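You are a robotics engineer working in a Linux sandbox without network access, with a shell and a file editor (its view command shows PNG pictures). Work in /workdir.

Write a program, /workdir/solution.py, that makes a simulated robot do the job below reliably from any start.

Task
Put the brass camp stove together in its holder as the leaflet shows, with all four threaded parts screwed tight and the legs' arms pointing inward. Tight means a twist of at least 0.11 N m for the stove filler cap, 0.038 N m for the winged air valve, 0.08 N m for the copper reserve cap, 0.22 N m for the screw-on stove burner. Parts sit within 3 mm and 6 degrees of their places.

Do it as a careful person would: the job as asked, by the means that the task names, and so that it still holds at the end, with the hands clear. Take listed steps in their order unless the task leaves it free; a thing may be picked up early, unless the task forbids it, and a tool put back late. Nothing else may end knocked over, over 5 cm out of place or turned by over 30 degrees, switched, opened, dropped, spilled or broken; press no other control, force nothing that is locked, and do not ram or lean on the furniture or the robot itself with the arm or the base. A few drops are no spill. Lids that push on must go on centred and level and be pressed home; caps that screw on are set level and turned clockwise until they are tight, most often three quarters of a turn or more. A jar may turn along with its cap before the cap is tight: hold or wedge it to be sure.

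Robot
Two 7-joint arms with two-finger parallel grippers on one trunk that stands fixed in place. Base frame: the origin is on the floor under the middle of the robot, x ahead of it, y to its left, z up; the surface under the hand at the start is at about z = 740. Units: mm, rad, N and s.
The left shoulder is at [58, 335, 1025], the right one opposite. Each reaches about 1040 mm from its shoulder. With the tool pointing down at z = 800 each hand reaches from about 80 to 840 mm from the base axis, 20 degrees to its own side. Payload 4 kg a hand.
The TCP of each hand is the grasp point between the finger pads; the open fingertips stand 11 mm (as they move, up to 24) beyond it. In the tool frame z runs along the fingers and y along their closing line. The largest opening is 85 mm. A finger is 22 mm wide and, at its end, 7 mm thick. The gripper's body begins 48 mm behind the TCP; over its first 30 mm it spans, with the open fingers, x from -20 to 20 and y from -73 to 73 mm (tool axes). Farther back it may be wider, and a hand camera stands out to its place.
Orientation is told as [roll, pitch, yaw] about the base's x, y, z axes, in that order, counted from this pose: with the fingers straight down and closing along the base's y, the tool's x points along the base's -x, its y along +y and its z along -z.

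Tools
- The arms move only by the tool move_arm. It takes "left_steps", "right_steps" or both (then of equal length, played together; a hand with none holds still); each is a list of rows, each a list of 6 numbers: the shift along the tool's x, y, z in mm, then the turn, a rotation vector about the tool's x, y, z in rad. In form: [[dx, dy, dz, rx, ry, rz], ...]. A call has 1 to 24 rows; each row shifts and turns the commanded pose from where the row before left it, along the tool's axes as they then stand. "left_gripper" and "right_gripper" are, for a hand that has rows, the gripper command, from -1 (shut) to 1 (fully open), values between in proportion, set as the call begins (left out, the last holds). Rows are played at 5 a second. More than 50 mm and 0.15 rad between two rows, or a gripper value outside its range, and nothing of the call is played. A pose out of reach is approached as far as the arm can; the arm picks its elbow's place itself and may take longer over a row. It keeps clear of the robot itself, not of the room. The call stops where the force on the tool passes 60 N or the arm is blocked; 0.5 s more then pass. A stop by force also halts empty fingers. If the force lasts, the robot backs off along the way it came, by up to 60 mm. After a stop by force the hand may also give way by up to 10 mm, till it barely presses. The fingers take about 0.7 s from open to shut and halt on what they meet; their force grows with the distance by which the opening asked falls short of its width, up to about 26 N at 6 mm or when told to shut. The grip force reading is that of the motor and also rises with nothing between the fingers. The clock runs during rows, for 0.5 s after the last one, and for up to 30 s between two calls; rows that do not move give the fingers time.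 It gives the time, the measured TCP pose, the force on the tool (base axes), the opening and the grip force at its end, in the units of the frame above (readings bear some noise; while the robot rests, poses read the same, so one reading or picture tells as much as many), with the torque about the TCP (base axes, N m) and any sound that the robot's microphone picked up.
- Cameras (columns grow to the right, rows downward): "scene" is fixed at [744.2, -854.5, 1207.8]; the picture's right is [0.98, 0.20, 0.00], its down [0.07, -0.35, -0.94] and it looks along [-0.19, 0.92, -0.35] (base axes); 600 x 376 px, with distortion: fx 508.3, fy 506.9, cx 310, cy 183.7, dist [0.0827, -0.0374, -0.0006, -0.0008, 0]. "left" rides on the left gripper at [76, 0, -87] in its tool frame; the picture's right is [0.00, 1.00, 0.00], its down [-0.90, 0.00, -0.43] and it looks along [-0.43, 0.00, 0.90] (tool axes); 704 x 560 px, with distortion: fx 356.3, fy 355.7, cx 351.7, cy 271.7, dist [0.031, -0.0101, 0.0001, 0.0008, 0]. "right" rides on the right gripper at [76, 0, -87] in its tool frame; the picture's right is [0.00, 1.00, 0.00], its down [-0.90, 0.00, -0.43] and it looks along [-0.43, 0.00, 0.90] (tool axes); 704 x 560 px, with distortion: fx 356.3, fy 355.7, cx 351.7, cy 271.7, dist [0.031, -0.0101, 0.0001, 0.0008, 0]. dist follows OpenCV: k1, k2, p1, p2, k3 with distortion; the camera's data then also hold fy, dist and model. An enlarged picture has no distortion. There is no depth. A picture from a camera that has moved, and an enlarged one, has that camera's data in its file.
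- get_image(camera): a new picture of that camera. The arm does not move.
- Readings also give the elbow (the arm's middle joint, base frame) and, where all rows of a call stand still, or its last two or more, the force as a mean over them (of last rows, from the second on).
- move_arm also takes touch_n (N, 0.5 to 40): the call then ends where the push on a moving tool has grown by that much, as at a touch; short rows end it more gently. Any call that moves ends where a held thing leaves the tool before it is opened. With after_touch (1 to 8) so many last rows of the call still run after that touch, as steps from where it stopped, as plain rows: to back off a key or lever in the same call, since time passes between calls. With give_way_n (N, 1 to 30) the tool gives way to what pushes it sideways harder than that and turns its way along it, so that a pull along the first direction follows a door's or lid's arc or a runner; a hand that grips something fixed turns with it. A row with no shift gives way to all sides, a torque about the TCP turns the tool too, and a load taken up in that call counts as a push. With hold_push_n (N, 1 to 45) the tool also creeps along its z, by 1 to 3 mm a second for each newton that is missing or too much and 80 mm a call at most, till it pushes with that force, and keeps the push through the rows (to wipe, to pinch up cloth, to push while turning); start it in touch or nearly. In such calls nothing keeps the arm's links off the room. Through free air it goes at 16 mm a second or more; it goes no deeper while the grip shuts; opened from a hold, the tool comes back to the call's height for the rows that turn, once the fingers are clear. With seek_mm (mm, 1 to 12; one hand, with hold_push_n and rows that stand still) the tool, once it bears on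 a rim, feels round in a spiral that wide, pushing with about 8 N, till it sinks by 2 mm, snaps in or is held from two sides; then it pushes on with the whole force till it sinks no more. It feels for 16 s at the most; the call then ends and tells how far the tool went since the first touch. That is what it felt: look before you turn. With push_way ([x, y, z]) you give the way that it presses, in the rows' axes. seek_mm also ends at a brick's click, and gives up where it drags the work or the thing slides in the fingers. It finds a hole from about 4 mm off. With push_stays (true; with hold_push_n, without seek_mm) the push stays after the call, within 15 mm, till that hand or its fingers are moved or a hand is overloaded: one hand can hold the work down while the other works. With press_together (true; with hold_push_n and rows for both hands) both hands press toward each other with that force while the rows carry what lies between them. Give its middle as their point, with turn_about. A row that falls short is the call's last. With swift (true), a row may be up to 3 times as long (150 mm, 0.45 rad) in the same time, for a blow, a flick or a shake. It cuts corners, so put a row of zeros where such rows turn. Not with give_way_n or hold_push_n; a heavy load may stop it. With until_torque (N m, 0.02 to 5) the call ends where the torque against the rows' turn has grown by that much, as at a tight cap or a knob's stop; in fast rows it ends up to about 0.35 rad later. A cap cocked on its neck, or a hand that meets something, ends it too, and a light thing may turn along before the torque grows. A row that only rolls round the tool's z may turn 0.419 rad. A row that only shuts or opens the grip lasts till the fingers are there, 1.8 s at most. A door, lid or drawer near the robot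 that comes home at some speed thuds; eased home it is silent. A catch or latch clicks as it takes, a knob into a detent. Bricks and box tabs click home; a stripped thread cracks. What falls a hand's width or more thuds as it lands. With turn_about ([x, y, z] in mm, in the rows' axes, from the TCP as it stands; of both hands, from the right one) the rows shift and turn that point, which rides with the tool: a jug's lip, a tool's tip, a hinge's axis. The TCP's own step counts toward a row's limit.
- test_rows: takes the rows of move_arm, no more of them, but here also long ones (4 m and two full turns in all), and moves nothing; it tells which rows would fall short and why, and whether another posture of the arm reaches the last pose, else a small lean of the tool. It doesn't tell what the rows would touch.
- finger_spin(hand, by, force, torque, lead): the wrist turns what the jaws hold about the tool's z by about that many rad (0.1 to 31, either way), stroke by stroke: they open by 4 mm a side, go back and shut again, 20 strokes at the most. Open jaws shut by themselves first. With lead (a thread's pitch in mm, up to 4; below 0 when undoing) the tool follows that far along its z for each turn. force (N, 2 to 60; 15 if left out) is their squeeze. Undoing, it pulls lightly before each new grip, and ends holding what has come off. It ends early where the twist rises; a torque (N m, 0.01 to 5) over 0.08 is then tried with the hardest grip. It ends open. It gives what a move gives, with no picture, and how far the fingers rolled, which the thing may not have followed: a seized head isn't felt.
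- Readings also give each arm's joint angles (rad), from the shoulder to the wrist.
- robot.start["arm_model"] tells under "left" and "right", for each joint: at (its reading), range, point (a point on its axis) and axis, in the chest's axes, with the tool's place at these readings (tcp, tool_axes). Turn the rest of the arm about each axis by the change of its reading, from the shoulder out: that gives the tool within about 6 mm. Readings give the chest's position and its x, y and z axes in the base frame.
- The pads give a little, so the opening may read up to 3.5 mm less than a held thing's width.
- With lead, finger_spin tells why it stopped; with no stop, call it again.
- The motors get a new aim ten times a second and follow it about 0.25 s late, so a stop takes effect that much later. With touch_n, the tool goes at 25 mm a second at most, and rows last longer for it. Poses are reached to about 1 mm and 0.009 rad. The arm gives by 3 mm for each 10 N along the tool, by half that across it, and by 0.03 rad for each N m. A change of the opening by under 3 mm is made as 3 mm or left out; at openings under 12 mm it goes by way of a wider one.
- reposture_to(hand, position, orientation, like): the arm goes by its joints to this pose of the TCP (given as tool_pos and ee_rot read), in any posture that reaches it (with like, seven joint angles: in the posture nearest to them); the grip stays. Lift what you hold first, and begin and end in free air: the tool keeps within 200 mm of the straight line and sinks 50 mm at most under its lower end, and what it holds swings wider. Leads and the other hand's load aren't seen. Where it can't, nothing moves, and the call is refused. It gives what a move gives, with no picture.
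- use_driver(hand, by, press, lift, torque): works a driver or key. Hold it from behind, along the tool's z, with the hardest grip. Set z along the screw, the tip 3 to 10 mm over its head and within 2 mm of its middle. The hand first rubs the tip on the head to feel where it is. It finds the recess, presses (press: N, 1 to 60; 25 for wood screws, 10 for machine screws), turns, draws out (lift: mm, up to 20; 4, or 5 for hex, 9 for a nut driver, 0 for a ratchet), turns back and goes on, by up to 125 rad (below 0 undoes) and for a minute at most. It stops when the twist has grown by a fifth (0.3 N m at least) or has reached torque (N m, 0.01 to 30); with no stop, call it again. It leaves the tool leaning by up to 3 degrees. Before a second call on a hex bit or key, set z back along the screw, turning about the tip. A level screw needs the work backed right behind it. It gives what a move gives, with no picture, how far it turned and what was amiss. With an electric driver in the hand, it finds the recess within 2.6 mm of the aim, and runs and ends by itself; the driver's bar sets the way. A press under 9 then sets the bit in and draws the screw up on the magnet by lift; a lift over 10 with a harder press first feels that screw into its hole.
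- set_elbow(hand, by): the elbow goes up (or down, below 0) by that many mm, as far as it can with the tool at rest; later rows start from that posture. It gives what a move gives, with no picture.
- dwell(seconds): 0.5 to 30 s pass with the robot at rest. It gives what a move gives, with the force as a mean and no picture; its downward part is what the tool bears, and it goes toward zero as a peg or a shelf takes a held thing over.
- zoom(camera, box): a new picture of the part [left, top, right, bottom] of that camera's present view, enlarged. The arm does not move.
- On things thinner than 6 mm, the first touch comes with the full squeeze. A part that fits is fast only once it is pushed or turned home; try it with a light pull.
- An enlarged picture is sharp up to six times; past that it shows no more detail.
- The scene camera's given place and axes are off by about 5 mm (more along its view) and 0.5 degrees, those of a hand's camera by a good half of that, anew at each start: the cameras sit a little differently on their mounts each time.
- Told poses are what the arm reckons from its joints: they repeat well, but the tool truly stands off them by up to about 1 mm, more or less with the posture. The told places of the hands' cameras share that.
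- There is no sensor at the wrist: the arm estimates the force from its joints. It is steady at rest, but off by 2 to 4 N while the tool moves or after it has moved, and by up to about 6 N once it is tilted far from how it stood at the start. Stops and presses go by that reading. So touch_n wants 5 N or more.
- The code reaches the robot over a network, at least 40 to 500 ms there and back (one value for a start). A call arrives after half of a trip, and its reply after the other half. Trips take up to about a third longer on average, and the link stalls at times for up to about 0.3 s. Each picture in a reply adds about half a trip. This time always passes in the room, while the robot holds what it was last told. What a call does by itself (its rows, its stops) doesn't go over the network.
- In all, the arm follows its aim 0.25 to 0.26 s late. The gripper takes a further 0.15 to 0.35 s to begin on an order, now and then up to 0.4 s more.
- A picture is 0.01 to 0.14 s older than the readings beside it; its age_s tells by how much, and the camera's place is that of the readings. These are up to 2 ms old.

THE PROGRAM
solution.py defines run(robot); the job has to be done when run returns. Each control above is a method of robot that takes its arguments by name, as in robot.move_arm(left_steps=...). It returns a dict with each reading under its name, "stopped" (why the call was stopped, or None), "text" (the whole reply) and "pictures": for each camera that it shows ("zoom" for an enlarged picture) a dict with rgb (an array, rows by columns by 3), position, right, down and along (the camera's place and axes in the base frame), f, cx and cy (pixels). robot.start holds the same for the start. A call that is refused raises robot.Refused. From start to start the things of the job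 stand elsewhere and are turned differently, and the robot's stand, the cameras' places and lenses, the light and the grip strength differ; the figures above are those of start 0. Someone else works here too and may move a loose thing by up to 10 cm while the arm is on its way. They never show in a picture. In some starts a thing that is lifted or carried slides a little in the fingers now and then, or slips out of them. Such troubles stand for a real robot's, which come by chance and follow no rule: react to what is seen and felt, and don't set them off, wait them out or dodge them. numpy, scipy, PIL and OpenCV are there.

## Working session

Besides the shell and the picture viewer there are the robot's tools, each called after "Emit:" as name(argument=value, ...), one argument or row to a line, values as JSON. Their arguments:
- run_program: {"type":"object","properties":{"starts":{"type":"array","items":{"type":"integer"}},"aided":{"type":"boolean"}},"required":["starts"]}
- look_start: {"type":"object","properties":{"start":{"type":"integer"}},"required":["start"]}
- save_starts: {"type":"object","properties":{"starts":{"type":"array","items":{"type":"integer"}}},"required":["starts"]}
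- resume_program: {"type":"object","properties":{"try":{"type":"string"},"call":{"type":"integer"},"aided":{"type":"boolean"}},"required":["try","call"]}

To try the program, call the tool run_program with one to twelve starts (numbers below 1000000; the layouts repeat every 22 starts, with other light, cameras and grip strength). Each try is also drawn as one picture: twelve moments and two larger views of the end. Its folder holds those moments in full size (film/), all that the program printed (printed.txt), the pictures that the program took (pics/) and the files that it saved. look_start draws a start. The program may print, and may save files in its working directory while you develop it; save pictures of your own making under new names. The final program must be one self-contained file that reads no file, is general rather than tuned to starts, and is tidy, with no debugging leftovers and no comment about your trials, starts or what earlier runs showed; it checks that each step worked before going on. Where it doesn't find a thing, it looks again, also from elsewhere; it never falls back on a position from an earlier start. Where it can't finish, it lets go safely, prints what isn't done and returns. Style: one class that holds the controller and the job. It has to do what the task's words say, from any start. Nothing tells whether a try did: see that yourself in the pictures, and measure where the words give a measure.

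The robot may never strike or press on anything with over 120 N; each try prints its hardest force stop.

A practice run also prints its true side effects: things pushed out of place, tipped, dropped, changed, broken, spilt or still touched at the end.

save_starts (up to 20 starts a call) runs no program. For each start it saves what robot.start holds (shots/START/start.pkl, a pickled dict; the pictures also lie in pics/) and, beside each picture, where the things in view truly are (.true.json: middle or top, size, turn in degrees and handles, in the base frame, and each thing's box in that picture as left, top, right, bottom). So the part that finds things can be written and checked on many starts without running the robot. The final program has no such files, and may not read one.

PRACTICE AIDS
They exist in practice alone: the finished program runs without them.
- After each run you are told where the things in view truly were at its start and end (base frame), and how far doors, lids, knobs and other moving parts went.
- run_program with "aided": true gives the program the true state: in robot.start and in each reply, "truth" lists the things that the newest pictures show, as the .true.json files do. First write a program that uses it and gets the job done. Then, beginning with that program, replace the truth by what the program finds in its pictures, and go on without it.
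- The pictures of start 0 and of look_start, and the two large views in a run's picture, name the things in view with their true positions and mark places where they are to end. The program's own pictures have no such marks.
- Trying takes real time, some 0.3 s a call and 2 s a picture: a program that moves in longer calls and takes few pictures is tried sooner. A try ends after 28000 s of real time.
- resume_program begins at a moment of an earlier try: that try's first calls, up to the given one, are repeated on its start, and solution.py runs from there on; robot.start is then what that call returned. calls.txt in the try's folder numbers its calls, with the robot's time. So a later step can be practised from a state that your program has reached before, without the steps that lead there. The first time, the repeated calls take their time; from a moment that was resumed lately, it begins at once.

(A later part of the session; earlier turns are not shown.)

```bash
cd /workdir; cat src/00_head.py src/10_geometry.py src/20_things.py
```

```text
"""Puts the brass camp stove together in the order of its leaflet."""

import itertools
from types import SimpleNamespace as Record

import cv2
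import numpy as np
from scipy import optimize, sparse, spatial
from scipy.sparse import csgraph
from scipy.spatial.transform import Rotation

X, Y, Z = np.eye(3)


# ---------------------------------------------------------------- poses (4 x 4 matrices, mm)

def unit(v):
    v = np.asarray(v, float)
    return v / np.maximum(np.linalg.norm(v, axis=-1, keepdims=True), 1e-9)


def frame(at=(0, 0, 0), axes=None):
    pose = np.eye(4)
    pose[:3, 3] = at
    if axes is not None:
        pose[:3, :3] = axes
    return pose


def turned(axis, degrees):
    return frame(axes=Rotation.from_rotvec(np.multiply(axis, np.radians(degrees))).as_matrix())


def shifted(pose, by):
    return frame(by) @ pose


def apply(pose, points):
    return np.asarray(points, float) @ pose[:3, :3].T + pose[:3, 3]


def lattice(xs, ys, zs=(0,)):
    return np.array(list(itertools.product(xs, ys, zs)), float)


def spread(reach, step):
    return np.arange(-round(reach / step), round(reach / step) + 1) * step


def circle(count):
    """So many level directions, evenly spaced."""
    at = np.linspace(0, 2 * np.pi, count, endpoint=False)
    return np.c_[np.cos(at), np.sin(at), 0 * at]


def angle(a, b):
    return float(np.degrees(np.arccos(np.clip(unit(a) @ unit(b), -1, 1))))


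def heading(v):
    return float(np.degrees(np.arctan2(v[1], v[0])))


def plumb(pose, pivot=0):
    """The pose stood upright about the point at this height on its axis."""
    return frame(apply(pose, Z * pivot) - Z * pivot) @ turned(Z, heading(pose[:3, 0]))


def turn_between(a, b):
    """Rotation vector, in the axes of pose a, that turns it into pose b."""
    return Rotation.from_matrix(a[:3, :3].T @ b[:3, :3]).as_rotvec()


def gap_between(a, b):
    return np.linalg.norm(a[..., :3, 3] - b[..., :3, 3], axis=-1)


def turn_size(a, b):
    """The angle between poses, in rad."""
    return np.arccos(np.clip(((a[..., :3, :3] * b[..., :3, :3]).sum((-2, -1)) - 1) / 2, -1, 1))


def between(a, b, count):
    """Evenly spaced poses that lead from a to b in so many steps."""
    poses = np.tile(np.eye(4), (count + 1, 1, 1))
    poses[:, :3, 3] = np.linspace(a[:3, 3], b[:3, 3], count + 1)
    poses[:, :3, :3] = a[:3, :3] @ Rotation.from_rotvec(np.linspace(0, turn_between(a, b), count + 1)).as_matrix()
    return poses


# ---------------------------------------------------------------- shapes made of tubes and prisms

def tube(radius, z0, z1, bore=0.0, at=(0, 0), soft=(0, 0), pose=np.eye(4)):
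    """Round solid along z; soft holds the fillets of its lower and upper rim."""
    return Record(pose=pose @ frame((*at, 0)), radius=radius, bore=bore, z=(z0, z1), soft=soft, corners=None)


def prism(corners, z0, z1, soft=0.0, pose=np.eye(4)):
    """Convex polygon, its corners anticlockwise, drawn out along z."""
    corners = np.array(corners, float)
    middle = corners.mean(0)
    corners = corners - middle
    run = np.roll(corners, -1, 0) - corners
    walls = unit(np.c_[run[:, 1], -run[:, 0]])
    return Record(pose=pose @ frame((*middle, 0)), radius=np.linalg.norm(corners, axis=1).max(), bore=0.0,
                  z=(z0, z1), soft=(soft, soft), corners=corners, walls=walls, reach=(walls * corners).sum(1))


def box(x, y, z, soft=0.0, pose=np.eye(4)):
    (x0, x1), (y0, y1) = sorted(x), sorted(y)
    return prism([(x0, y0), (x1, y0), (x1, y1), (x0, y1)], *z, soft, pose)


def hexagon(flats, z0, z1, first=0.0):
    at = np.radians(first + 60 * np.arange(6))
    return prism(np.c_[np.cos(at), np.sin(at)] * flats / np.sqrt(3), z0, z1)


def placed(solids, pose):
    return [Record(**{**vars(s), "pose": pose @ s.pose}) for s in solids]


def distance(solids, points):
    """Distance from each point to the nearest solid, below zero inside one."""
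    least = np.full(points.shape[:-1], 1e3)
    for s in solids:
        p = (points - s.pose[:3, 3]) @ s.pose[:3, :3]
        if s.corners is None:
            r = np.hypot(p[..., 0], p[..., 1])
            side = np.maximum(r - s.radius, s.bore - r) if s.bore else r - s.radius
        else:
            side = (p[..., :2] @ s.walls.T - s.reach).max(-1)
        end = np.maximum(s.z[0] - p[..., 2], p[..., 2] - s.z[1])
        least = np.minimum(least, np.where((side > 0) & (end > 0), np.hypot(side, end), np.maximum(side, end)))
    return least


def ray_span(s, p, d, radius):
    """Where the rays p + t d enter and leave the endless column over a solid's outline."""
    if s.corners is None:
        a = (d[:, :2] ** 2).sum(1) + 1e-12
        b = (p[:, :2] * d[:, :2]).sum(1) / a
        root = b * b - ((p[:, :2] ** 2).sum(1) - radius ** 2) / a
        half = np.sqrt(np.maximum(root, 0))
        return np.where(root > 0, -b - half, 1e9), np.where(root > 0, -b + half, 1e9)
    rate = d[:, :2] @ s.walls.T + 1e-12
    t = (s.reach - p[:, :2] @ s.walls.T) / rate
    return np.where(rate < 0, t, -1e9).max(1), np.where(rate > 0, t, 1e9).min(1)


def hidden(solids, points, eye):
    """Tells for each point whether a solid lies between it and the eye."""
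    out = np.zeros(len(points), bool)
    length = np.linalg.norm(eye - points, axis=1)
    rays = (eye - points) / length[:, None]
    for s in solids:
        p, d = (points - s.pose[:3, 3]) @ s.pose[:3, :3], rays @ s.pose[:3, :3]
        t0, t1 = ((z - p[:, 2]) / (d[:, 2] + 1e-12) for z in s.z)
        enter, leave = ray_span(s, p, d, s.radius)
        enter = np.maximum(np.maximum(enter, np.minimum(t0, t1)), 0)
        leave = np.minimum(np.minimum(leave, np.maximum(t0, t1)), length)
        hit = leave > enter
        if s.bore:
            into, out_of = ray_span(s, p, d, s.bore)
            hit &= (enter < into) | (leave > out_of)
        out |= hit
    return out


def solid_edges(s, spacing, most):
    """Rows of point, normals of the two faces and fillet along the edges of one solid."""
    rows = []
    ends = list(zip(s.z, (-Z, Z), s.soft))
    if s.corners is None:
        for radius, way in ((s.radius, 1), (s.bore, -1)):
            if radius:
                for out in circle(max(10, int(2 * np.pi * radius / spacing))):
                    rows += [(*(out * radius + z * Z), *(out * way), *up, soft * (way > 0)) for z, up, soft in ends]
    else:
        def along(a, b):
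            count = int(np.clip(np.linalg.norm(np.subtract(b, a)) / spacing, 2, most))
            return np.linspace(a, b, 2 * count + 1)[1::2]
        for i, (corner, wall) in enumerate(zip(s.corners, s.walls)):
            rows += [(*corner, z[0], *wall, 0, *s.walls[i - 1], 0, s.soft[0]) for z in along(s.z[:1], s.z[1:])]
            for p in along(corner, s.corners[(i + 1) % len(s.corners)]):
                rows += [(*p, z, *wall, 0, *up, soft) for z, up, soft in ends]
    rows = np.array(rows)
    axes = s.pose[:3, :3].T
    return np.c_[apply(s.pose, rows[:, :3]), rows[:, 3:6] @ axes, rows[:, 6:9] @ axes, rows[:, 9]]


def shape(solids, spacing=2.0, plain=(), most=99):
    """A thing's solids with the edges that a camera can see; plain solids give no edges.

    Points lie on the edges at this spacing, but no more than most on a straight one.
    """
    every = [*solids, *plain]
    edges = np.vstack([solid_edges(s, spacing, most) for s in solids])
    p, a, b = edges[:, :3], edges[:, 3:6], edges[:, 6:9]
    free = np.minimum(distance(every, p + .3 * a - .1 * b), distance(every, p + .3 * b - .1 * a)) > 0
    flanks = [(*apply(s.pose, z * Z), *s.pose[:3, 2], s.radius) for s in solids if s.corners is None
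              for z in np.arange(s.z[0] + s.soft[0] + .6, s.z[1] - s.soft[1] - .3,
                                 max(spacing * .7, (s.z[1] - s.z[0]) / most / 3))]
    filling = np.random.default_rng(0).uniform(p.min(0), p.max(0), (9000, 3))
    return Record(solids=every, edges=edges[free], flanks=np.reshape(flanks, (-1, 7)), points=p, middle=p.mean(0),
                  core=filling[distance(every, filling) < 0][:40])


def outline(thing, pose, eye):
    """Points on the edges that show from the eye, and the direction across each edge."""
    eye = (eye - pose[:3, 3]) @ pose[:3, :3]
    p, a, b, soft = np.split(thing.edges, [3, 6, 9], axis=1)
    sight = unit(eye - p)
    front_a, front_b = (a * sight).sum(1), (b * sight).sum(1)
    across = unit(np.cross(np.cross(a, b), sight))
    across *= np.sign((across * (a + b)).sum(1, keepdims=True) + 1e-9)
    border = front_a * front_b < 0
    keep = border | ((np.minimum(front_a, front_b) > .08) & (soft[:, 0] < .6))
    clear = p + .25 * (a + b)
    p = np.where(border[:, None], p + soft * (across - a - b), p)
    found = [(p[keep], across[keep], clear[keep])]
    centre, axis, radius = np.split(thing.flanks, [3, 6], axis=1)
    away = eye - centre - ((eye - centre) * axis).sum(1, keepdims=True) * axis
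    share = radius / np.maximum(np.linalg.norm(away, axis=1, keepdims=True), 1e-6)
    keep = (share[:, 0] < .8) & (np.abs((unit(eye - centre) * axis).sum(1)) < .985)
    for side in (1, -1):
        out = unit(away) * share + side * np.cross(axis, unit(away)) * np.sqrt(np.maximum(1 - share ** 2, 0))
        found.append(((centre + radius * out)[keep], out[keep], (centre + (radius + .25) * out)[keep]))
    p, across, clear = (np.vstack(column) for column in zip(*found))
    seen = ~hidden(thing.solids, clear, eye)
    return apply(pose, p[seen]), across[seen] @ pose[:3, :3].T


# ---------------------------------------------------------------- the stove kit

TABLE = 740.0
BODY_FOOT = TABLE + 9
SOCKETS = [turned(Z, at) @ frame((71, 0, 0)) for at in (90, 210, 330)]
FILLER_NECK, RESERVE_STUD = (0, -45), (-39, 22.5)
PUMP = turned(Z, 30) @ frame((0, 0, 45)) @ turned(Y, 90)
ANY_ROLL = range(0, 360, 15)

BODY = shape(
    [tube(64.1, 10, 66, soft=(2, 8)), hexagon(16.5, 66, 78.2, 30), tube(5.9, 78.2, 94, soft=(0, 1.2)),
     tube(8.4, 66, 76.9, at=FILLER_NECK, soft=(0, 1.2)), tube(5.9, 66, 77.3, at=RESERVE_STUD, soft=(0, 1.2))]
    + [box(x, y, (0, 58.3), pose=socket) for socket in SOCKETS for x, y in (
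        ((-6.5, 6.5), (3.85, 6.5)), ((-6.5, 6.5), (-6.5, -3.85)),
        ((3.85, 6.5), (-3.85, 3.85)), ((-6.5, -3.85), (-3.85, 3.85)))],
    plain=[tube(9, 62, 93, pose=PUMP)] + [box((-6, 15), (-15, 15), (0, 11), pose=socket) for socket in SOCKETS])
HOLDER = shape(
    [box(x, y, (-9, 10.5)) for x, y in (((-85.5, 96.6), (-78.7, -68.4)), ((-85.5, 96.6), (81.9, 92.2)),
                                        ((-85.5, -75.2), (-68.4, 81.9)), ((86.3, 96.6), (-68.4, 81.9)))],
    6, plain=[box((-76, 87), (-69, 82), (-9, 0))])
BODY_IN_HOLDER = Record(**{**vars(shape(BODY.solids[:17] + HOLDER.solids[:4], 4)), "core": BODY.core})
RACK = shape([box((-80, 80), (-165, 165), (0, 12))], 5)
RACK_FITTINGS = shape([box((x - 16, x + 16), (-131, -99), (12, 32)) for x in (-50, 0, 50)], 3,
                      plain=[box((x - 4, x + 4), (30, 150), (12, 22)) for x in (-30, 30)])
LEG_BLOCKS = [frame((x, -115, 12)) @ turned(Z, 90) for x in (-50, 0, 50)]
BOARD = shape([box((-75, 75), (-135, 135), (0, 12))], 4)
BOARD_FITTINGS = shape([tube(5.7, 12, 23, at=(-33, 85))], 1.5)
LEAFLET_FACE = frame((0, -96, 0)) @ turned(X, -27)
LEAFLET = shape([box((-210, 210), (0, 1), (0, 299), pose=LEAFLET_FACE)], 12,
                plain=[prism([(-93, 0), (96, 0), (41, 262)], -208, 208, pose=frame(axes=np.c_[Y, Z, X]))])


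def hold(width, band, at=(0, 0), rolls=(0,), cover=5):
    """A place for the pads: they close on a line along the part's axis, over the heights in band."""
    return Record(width=width, band=band, cover=cover, tilts=range(-180, 180, 5), cost=0, grips=None,
                  frames=[frame((*at, sum(band) / 2)) @ turned(Z, roll) for roll in rolls])


def end_hold(height):
    """The pads on the two ends of a round part that lies on its side."""
    return Record(width=height, band=(-3, 3), cover=4, tilts=[0], cost=0, grips=None,
                  frames=[frame((0, 0, height / 2)) @ turned(Z, 90) @ turned(X, side) for side in (90, -90)])


def slant_hold(width, band):
    """The pads on opposite rims of a round part, aslant: a last resort."""
    slant = heading((width, np.ptp(band)))
    return Record(width=np.hypot(width, np.ptp(band)) - .5, band=(-4, 4), cover=7, tilts=range(-180, 180, 10), cost=45,
                  grips=None, frames=[frame((0, 0, sum(band) / 2)) @ turned(X, side) for side in (slant, -slant)])


def cap(radius, height, bore, bevel, extra=()):
    return shape([tube(radius, 0, height - .9, bore, soft=(.5, .8)), tube(radius - bevel, height - 3, height), *extra],
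                 1.2)


def dish(radius, bore, hole, floor, height):
    """A shallow cup with a hole, in which the edge between floor and wall shows too."""
    thing = shape([tube(radius, 0, floor, hole, soft=(2.4, 0)), tube(radius, floor, height, bore)], 1.6)
    thing.edges = np.vstack([thing.edges, [(*(bore * out + floor * Z), *-out, *Z, 0) for out in circle(88)]])
    return thing


def kind(name, thing, colour, holds, seats, mouth, rests, rolls=ANY_ROLL, looks=(0,), drop=0.0, thread=None,
         topples=45, spare=None):
    """One sort of part.

    seats: where it ends, in the body's frame; mouth: the height at which it first meets its seat;
    rests: the (tilt, roll) in which it can lie on a flat top; rolls: turns about its axis that leave it
    the same for the job; looks: turns about its axis that look different; drop: how far it may slide
    home by itself; thread: its pitch, how far it runs down after it is set on and the twist that is tight;
    topples: the tilt at which it falls over when stood on the table, 0 if it cannot be stood there;
    spare: holds that only serve to set it down elsewhere.
    """
    thing.middle = np.array([0, 0, thing.points[:, 2].max() / 2])
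    if spare is None:
        spare = [end_hold(2 * thing.middle[2]), slant_hold(holds[0].width, holds[0].band)]
    return Record(name=name, shape=thing, colour=colour, holds=holds, seats=seats, mouth=mouth, rests=rests,
                  rolls=list(rolls), looks=looks, drop=drop, thread=thread, topples=topples, spare=spare,
                  size=np.linalg.norm(thing.points - thing.middle, axis=1).max())


def thread(pitch, run, tight):
    return Record(pitch=pitch, run=run, tight=tight)


CAP_RESTS = [(0, 0), (90, 0), (180, 0)]
FILLER = kind("filler cap", cap(12.6, 14, 8.8, .95, [tube(2.95, 14, 21.8, soft=(0, .8))]), "brass",
              [hold(25.4, (1, 13))], [frame((*FILLER_NECK, 68))], 77, [(0, 0), (90, 0), (141, 0)],
              thread=thread(1.2, 3.6, .11))
RESERVE = kind("reserve cap", cap(11.3, 18, 6.8, .95), "copper",
               [hold(22.6, (1, 16.5))], [frame((*RESERVE_STUD, 66.2))], 77.3, CAP_RESTS,
               thread=thread(1.0, 3.4, .08))
VALVE = kind("air valve", shape([tube(6.4, 0, 9.8, 3), box((-12.3, 12.3), (-2.1, 2.1), (8.8, 20.5), 1.7)], .9), "brass",
             [hold(24.6, (11, 20), rolls=(90,), cover=4)], [frame((*FILLER_NECK, 82.2))], 89.8, [(114, 90), (0, 0), (180, 0)],
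             rolls=(0, 180), looks=(0, 45, 90, 135), thread=thread(1.0, 3.2, .038), topples=30,
             spare=[hold(12.8, (0, 8.5), rolls=(90,), cover=4), end_hold(20.5)])
CUP = kind("spirit cup", dish(24, 22.5, 6.7, 3.3, 12.4), "brass", [hold(48, (2.5, 12))], [frame((0, 0, 78.2))], 94,
           CAP_RESTS, drop=6, topples=78)
BURNER = kind("burner", shape([hexagon(17.7, 0, 14.2), tube(18.9, 30.6, 35, soft=(1, 0)), tube(18.9, 35, 46, 16.3),
                               tube(6, 35, 54, soft=(0, 1.6))], 1.5, plain=[tube(7, 14.2, 30.6)]), "brass",
              [hold(37.8, (31.5, 46), cover=7)], [frame((0, 0, 81))], 94, [(71, 0), (0, 0), (149, 0)],
              looks=(0, 30), thread=thread(1.2, 7.5, .22), topples=10,
              spare=[hold(19.5, (0, 14), cover=6), slant_hold(37.8, (31, 46))])
INNER = kind("inner flame cap", cap(10.2, 17.8, 6.6, .85), "steel",
             [hold(20, (0, 16.5), cover=4)], [frame((0, 0, 120.8))], 136, CAP_RESTS, drop=6)
OUTER = kind("outer flame cap", cap(14.75, 23.6, 11.4, .75), "black",
             [hold(30, (0, 22.5))], [frame((0, 0, 120.8))], 139, CAP_RESTS, drop=4)
WINDSHIELD = kind("windshield", shape([tube(29, 0, 70, 27.5)], 2.5), "steel",
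                  [hold(58, (30, 70), cover=10)], [frame((0, 0, 66.2))], 145, [(0, 0), (15, 0), (90, 0)],
                  topples=25, spare=[end_hold(70)])
LEG = kind("leg", shape([box((-3.45, 3.45), (-3.45, 3.45), (0, 30), .5), tube(3.25, 30, 133, soft=(0, 1)),
                         tube(1.6, 133, 137), box((0, 31.7), (-2.5, 2.5), (119, 125.1), .5)], .9, most=10), "steel",
           [hold(6.5, (100, 134), rolls=(0, 180), cover=15), hold(6.5, (70, 105), rolls=(90, 270), cover=18)],
           [socket @ frame((0, 0, 34.3)) @ turned(Z, 180) for socket in SOCKETS], 58.3, [(0, 0), (90, 90), (90, -90)],
           rolls=(0,), looks=range(0, 360, 30), topples=0, spare=[])
RING = kind("pot ring", shape([tube(63.3, 0, 4, 37)] + [box((38.5, 62.1), (-2.5, 2.5), (4, 12.7), .5, turned(Z, at))
                                                        for at in range(0, 360, 60)], 3), "black",
            [hold(28, (0, 4), at=(0, 49.3), rolls=(0, 180), cover=2.2)], [frame((0, 0, 159.4))], 171.5, [(0, 0)],
            rolls=range(0, 360, 60), looks=(0, 15, 30, 45), topples=0, spare=[])
ORDER = [FILLER, RESERVE, VALVE, CUP, BURNER, INNER, OUTER, WINDSHIELD, LEG, LEG, LEG, RING]
```

```bash
cd /workdir; sed -n 228,316p src/50_job.py; cat dev/wrap.py; cat dev/resume.py; cat dev/tight.py
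```

```text
        pose = max(pose, pose @ turned(Z, 180),
                   key=lambda each: fit(fittings, each, views, (2, 2, 0, 0, 0, 1), (1.5, 1, .6)).share)
        self.fixtures += placed(board.solids + fittings.solids, pose)
        self.marks = np.vstack([self.marks, apply(pose, board.points)])
        return pose

    def survey(self):
        """Finds the stove, what stands round it and all the loose parts."""
        views = self.survey_stove()
        rack = self.survey_board(RACK, RACK_FITTINGS, views)
        self.survey_board(BOARD, BOARD_FITTINGS, views)
        area = chart(views, self.body[:3, 3], 470, self.obstacles())
        self.fixtures += heaps(area)
        for part, block in zip([part for part in self.parts if part.kind is LEG], LEG_BLOCKS):
            part.pose = rack @ block
        for kind in (RING, BURNER, CUP, WINDSHIELD, OUTER, INNER, VALVE, RESERVE, FILLER):
            part = self.parts[ORDER.index(kind)]
            part.leads = [each.pose for each in hunt(kind, area, self.marks, self.obstacles())]
            self.locate(part)

    def handiest(self, point):
        """The hand that gets at a point best; the working one keeps the turn unless the other is much better."""
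        def ease(hand):
            room = posture(hand, attitude(0, 0, point + Z * 60)[None]).span_room[0]
            return min(room, .7) + .45 * (hand == self.hand)
        return max(SIDES, key=ease)

    def inspect(self, part, pose):
        """Looks closely at where a part should be and gives the best fit of it there."""
        kind, middle = part.kind, apply(pose, part.kind.shape.middle)
        self.use(self.handiest(middle))
        points = middle + lattice((-.4, .4), (-.4, .4), [.2]) * kind.size
        views, others, found = [], self.obstacles(part), Record(pose=pose, score=0)
        for view in self.look_round(points, kind.size + 22, kind.size + np.array([85, 130, 175]), 3, [part],
                                    axis=Z if kind is LEG else pose[:3, 2]):
            views.append(view)
            if len(views) > 1:
                found = closest_fit(kind, pose, views, others)
                if found.score > .48 and found.sure:
                    break
        if found.score > .3 and gap_between(found.pose, self.body @ part.seat) < 25:
            views.append(self.side_view(found.pose, kind))
            part.pose = found.pose = fit(kind.shape, found.pose, views, (1, 1, 2, 2, 2, 2), (1, .6, .4, .3), others).pose
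            self.refit_body(views)
        return found

    def guesses(self, part):
        """Yields poses in which a part may be: where it was, then what new pictures near and far suggest."""
        if part.pose is not None:
            part.last = part.pose[:3, 3]
            yield part.pose
        elif part.last is not None and np.linalg.norm((part.last - self.body[:3, 3])[:2]) < 110:
            yield self.body @ part.seat
        while part.leads:
            yield part.leads.pop(0)
        everywhere = apply(self.body, lattice((-200, 20, 240), (-150, 90)))
        for middles, reach in ([] if part.last is None else [([part.last], 200)]) + [(everywhere, 470)]:
            middles = ground([], np.array(middles))
            area = chart(list(self.scan(middles)), middles.mean(0), reach, self.obstacles(part))
            yield from (each.pose for each in hunt(part.kind, area, self.marks, self.obstacles(part)))

    def locate(self, part):
        """Finds out exactly how a part lies."""
        fits = []
        for pose in self.guesses(part):
            part.pose = pose
            fits.append(self.inspect(part, pose))
            if max(each.score for each in fits) > (.48 if part.leads else .38):
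                break
        best = max(fits, key=lambda each: each.score, default=None)
        if best is None or best.score < .3:
            part.pose = None
            raise LookupError(f"the {part.kind.name} was not found")
        part.pose, part.leads = best.pose, []

    def refit_body(self, views):
        """Follows the body, which can shift a little in its holder, with all that is mounted on it."""
        others = [s for part in self.parts if part.pose is not None for s in placed(
            part.kind.shape.solids, self.tool() @ part.in_hand if part is self.held else part.pose)]
        near, far = (fit(BODY, self.body, views, (2, 2, 0, 0, 0, 2), steps, others)
                     for steps in ((.5, .4, .3), (1.5, 1, .6, .4, .3)))
        found = far if far.share > near.share + .04 else near
        if found.share > .2 and found.count > 40:
            body = found.pose if gap_between(found.pose, self.body) > 1.8 else between(self.body, found.pose, 2)[1]
            for part in self.parts:
                if part.done:
                    part.pose = body @ np.linalg.inv(self.body) @ part.pose
            self.body = body
        return found


# ================= development only
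import re, pickle, time, traceback, base64, zlib
np.set_printoptions(precision=1, suppress=True, linewidth=200)
LOG = []; STATES = {}; RESUME = None; VERBOSE = False
NAMES = {'stove filler cap': FILLER, 'copper reserve cap': RESERVE, 'winged air valve': VALVE, 'spirit cup': CUP,
         'screw-on stove burner': BURNER, 'inner flame cap': INNER, 'black outer flame cap': OUTER,
         'stove windshield': WINDSHIELD, 'stove leg': LEG, 'iron pot ring': RING}
CALLS = [0]; TAG = ['']; T0 = time.time()
def wrap(name, before=None, after=None):
    old = getattr(StoveJob, name)
    def new(self, *a, **k):
        s = before(self, *a, **k) if before else None
        out = old(self, *a, **k)
        if after: after(self, out, s, *a, **k)
        return out
    setattr(StoveJob, name, new)
def rv(a, b): return np.degrees(turn_between(a, b))
import builtins
def note(*a):
    with open('log.txt', 'a') as f: builtins.print(*a, file=f)
def print(*a): note(*a); builtins.print(*a)
def say(self, *a): note(f"{CALLS[0]:4d} {self.reply['t']:5.0f}", *a)
def _count(self, *a, **k): CALLS[0] += 1
def _called(self, out, s, control, **a):
    h = self.hand; opts = {k: v for k, v in a.items() if not k.endswith('steps') and k not in ('box', 'camera', 'push_way')}
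    extra = [l for l in self.reply['text'].split('\n') if any(w in l for w in ('sound', 'felt', 'rolled', 'went', 'crack', 'thud', 'heard'))]
    if out or extra or VERBOSE or 'hold_push_n' in a or 'until_torque' in a or a.get('touch_n') == 5:
        say(self, '  ', *[f'{k[:5]}={v}' for k, v in opts.items()], self.tool()[:3, 3], 'F', np.array(self.reply[h + '_wrist_force']), 'Mz', self.reply[h + '_moment'][2], 'gap', self.opening(), re.sub(r'stopped in row (\d+) \(\w+ hand\): (.{0,24}).*', r'r\1 \2', out or ''), *[x[-40:] for x in extra])
wrap('call', _count, _called)
def _snapped(self, v, s, cam, box):
    LOG.append(dict(tag=TAG[0], call=CALLS[0], camera=cam, hand=self.hand, tool=self.tool(), opening=self.opening(), mount=self.mounts[cam], offset=self.offsets[cam], white=self.whites[cam], body=self.body,
                    held=self.held and (self.held.kind.name, self.held.in_hand), parts=[p.pose for p in self.parts], joints=self.reply[self.hand + '_joint angles']))
wrap('snap', None, _snapped)
def state(self):
    return dict(hand=self.hand, aim=self.aim, mounts=dict(self.mounts), offsets=dict(self.offsets), whites=dict(self.whites), body=self.body, fixtures=[vars(s) for s in self.fixtures], marks=self.marks, taken_at=self.taken_at,
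                lenses={h: dict(f=l.f, centre=l.centre, size=l.size) for h, l in self.lenses.items()},
                held=[i for i, p in enumerate(self.parts) if p is self.held], parts=[{k: v for k, v in vars(p).items() if k != 'kind'} for p in self.parts])
def _locate(self, part):
    STATES[CALLS[0]] = state(self); TAG[0] = part.kind.name; flush()
    say(self, '==', part.kind.name, f'real {time.time() - T0:.0f}')
    if self.reply['t'] > TIME_LIMIT: raise LookupError('TIME')
wrap('locate', _locate)
def _inspected(self, f, s, part, pose):
    old = part.pose; part.pose = f.pose; m = np.array(self.misfit(part)); part.pose = old
    say(self, ' found' if f.score > .4 else ' WEAK', self.hand[0], f.pose[:3, 3], f'tilt {angle(f.pose[:3, 2], Z):.1f}', *(['misfit', m] if m[0] < 15 else [f'moved {gap_between(pose, f.pose):.0f}']), LASTFIT)
wrap('inspect', None, _inspected)
LASTFIT = []
_closest = closest_fit
def closest_fit(kind, pose, views, others):
    f = _closest(kind, pose, views, others); LASTFIT[:] = [len(views), *(round(float(x), 2) for x in (f.score, f.share, f.tint)), *([] if f.sure else ['unsure'])]; return f
_hunt = hunt
def hunt(kind, *a):
    F = _hunt(kind, *a); note('hunt', kind.name, [(apply(f.pose, kind.shape.middle).round().astype(int).tolist(), round(float(f.promise), 2)) for f in F[:2]]); return F
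_large = find_large
def find_large(thing, colour, *a):
    F = _large(thing, colour, *a); note('large', colour, F[0].pose[:2, 3], f'{heading(F[0].pose[:3, 0]):.0f} {F[0].score:.2f}'); return F
wrap('calibrate', lambda self, h, e: TAG.__setitem__(0, 'cal'), lambda self, b, s, h, e: say(self, 'cal', h, b[:3, 3], (np.linalg.inv(CAMERA) @ self.mounts[h])[:3, 3], rv(CAMERA, self.mounts[h]), LASTSHARE))
LASTSHARE = []
_cal = calibrate
def calibrate(views, body, m):
    out = _cal(views, body, m); LASTSHARE[:] = [round(fit(BODY, out[0], [v], (.01,) * 6, (.4,)).share, 2) for v in views]; return out
wrap('straighten', lambda self, p: say(self, ' STRAIGHTEN'))
SETBACKS = [0]
def _recovered(self, o, s):
    SETBACKS[0] += 1
    if SETBACKS[0] == STOP_AT_SETBACK: raise LookupError('SETBACKS')
wrap('recover', lambda self: say(self, ' RECOVER', self.opening(), self.reply[self.hand + '_grasp_force']), _recovered)
wrap('review', lambda self: TAG.__setitem__(0, 'review'), lambda self, o, s: say(self, 'review', [np.array(self.misfit(p)) for p in self.parts[7:]]))
def _planned(self, p, s, *a):
    if p is None: return say(self, ' no plan')
    G = np.linalg.inv(p.place) @ p.end
    say(self, f" plan {p.hand[0]} {'seat' if p.goal.final else p.place[:3, 3]} {angle(p.place[:3, 2], Z):.0f} cost {p.cost:.0f} w {p.width:.0f} gap {p.gap} lean {angle(-p.tool[:3, 2], Z):.0f}/{angle(-p.end[:3, 2], Z):.0f} tip {apply(G, [0, 0, fingertip(p.width)])} {time.time() - s:.0f}s")
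wrap('plan', lambda *a: time.time(), _planned)
wrap('reach_for', lambda self, part, *a: part.pose, lambda self, t, s, part, *a: say(self, ' reach: part moved', (part.pose - s)[:3, 3], 'err', (self.tool() - t)[:3, 3]))
wrap('pick', None, lambda self, o, s, part, m: say(self, ' picked', self.opening()))
wrap('refit_held', lambda self, v: self.held.in_hand, lambda self, f, s, v: say(self, ' held', (self.held.in_hand - s)[:3, 3], np.degrees(Rotation.from_matrix(self.held.in_hand[:3, :3] @ s[:3, :3].T).as_rotvec()), f'{f.share:.2f} {f.count}'))
wrap('refit_body', lambda self, v: self.body, lambda self, f, s, v: say(self, ' body', (self.body - s)[:3, 3], f'{rv(s, self.body)[2]:.1f} {f.share:.2f} {f.count}'))
wrap('let_go', lambda self, o: self.held and say(self, ' let go at', (np.linalg.inv(self.body) @ self.tool() @ self.held.in_hand)[:3, 3]))
MZ = []
wrap('twist', None, lambda self, o, s, *a, **k: MZ.append(self.reply[self.hand + '_moment'][2]))
wrap('twist_borne', lambda *a: MZ.clear(), lambda self, o, s, k, n, idle: say(self, f' borne {o:.2f} idle {idle} open {self.wrist_moment()}', MZ[-6:], len(MZ)))
wrap('screw', None, lambda self, o, s, p: say(self, ' tight?', o))
wrap('unwind', lambda self: say(self, 'UNWIND', self.reply['stopped'], self.reply[self.hand + '_joint angles']))
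_route = route
def route(*a):
    w = _route(*a)
    if w is None: note('NO ROUTE', a[0], a[1][:3, 3], a[2][:3, 3], clearance(a[0], np.array(a[1:3]), a[3], a[4]), a[5])
    return w
def flush():
    pickle.dump(LOG, open('log.pkl', 'wb')); pickle.dump(STATES, open('states.pkl', 'wb'))
def restore(robot):
    call, S = pickle.loads(zlib.decompress(base64.b64decode(RESUME))); CALLS[0] = call
    job = StoveJob.__new__(StoveJob); job.robot, job.reply, job.still, job.held = robot, dict(robot.start), False, None
    job.parts = [Record(kind=kind, seat=kind.seats[ORDER[:i].count(kind)]) for i, kind in enumerate(ORDER)]
    for k, v in S.items():
        if k not in ('parts', 'held', 'fixtures'): setattr(job, k, v)
    job.fixtures = [Record(**s) for s in S['fixtures']]; job.lenses = {h: Record(**l) for h, l in S['lenses'].items()}
    for p, d in zip(job.parts, S['parts']): vars(p).update({k: v for k, v in d.items() if k != 'seat'})
    if 'FIX' in globals(): FIX(job)
    return job
TAG[0] = 'over'; UNTIL = 12; STOP_AT_SETBACK = 8; TIME_LIMIT = 3200
_mount = StoveJob.mount
def mount(self, part):
    if not part.done:
        if [p is part for p in self.parts].index(True) >= UNTIL: raise LookupError('UNTIL')
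        _mount(self, part)
StoveJob.mount = mount
def run(robot):
    try:
        if RESUME and robot.start['t'] > 1: job = restore(robot); job.survey = lambda: None
        else: job = StoveJob(robot)
        job.run()
    except Exception:
        print(traceback.format_exc())
    flush(); print('calls', CALLS[0], 'real', round(time.time() - T0), 'sim', job.reply['t'])
"""resume.py RUN CALL [extra python]: writes dev/r.py with the state embedded."""
import sys,pickle,zlib,base64
S=pickle.load(open(f'/workdir/runs/{sys.argv[1]}/states.pkl','rb')); c=int(sys.argv[2])
open('/workdir/dev/r.py','w').write(f"RESUME = {base64.b64encode(zlib.compress(pickle.dumps((c,S[c])))).decode()!r}\n"+'\n'.join(sys.argv[3:])+'\n')
import re,glob,sys
for f in sorted(glob.glob(f'/workdir/runs/{sys.argv[1]}*/log.txt')):
    out={}; 
    for l in open(f):
        m=re.search(r'== (.*) real',l)
        if m: part=m.group(1)[:4]
        m=re.search(r'tight\? (\w+) \[(.*)\] (\d+)',l)
        if m:
            v=[float(x) for x in m.group(2).split(',')]; out.setdefault(part,[]).append(f"{m.group(1)[0]}{max(v)*100:.0f}"+(f"@{m.group(3)}" if part=='air ' else ''))
        if 'misfit' in l and part in out: out[part].append('|%s'%re.search(r'misfit \[(.*?)\]',l).group(1).split()[1])
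    print(f.split('/')[-2][4:],'  '.join(k+':'+' '.join(v) for k,v in out.items()))
```

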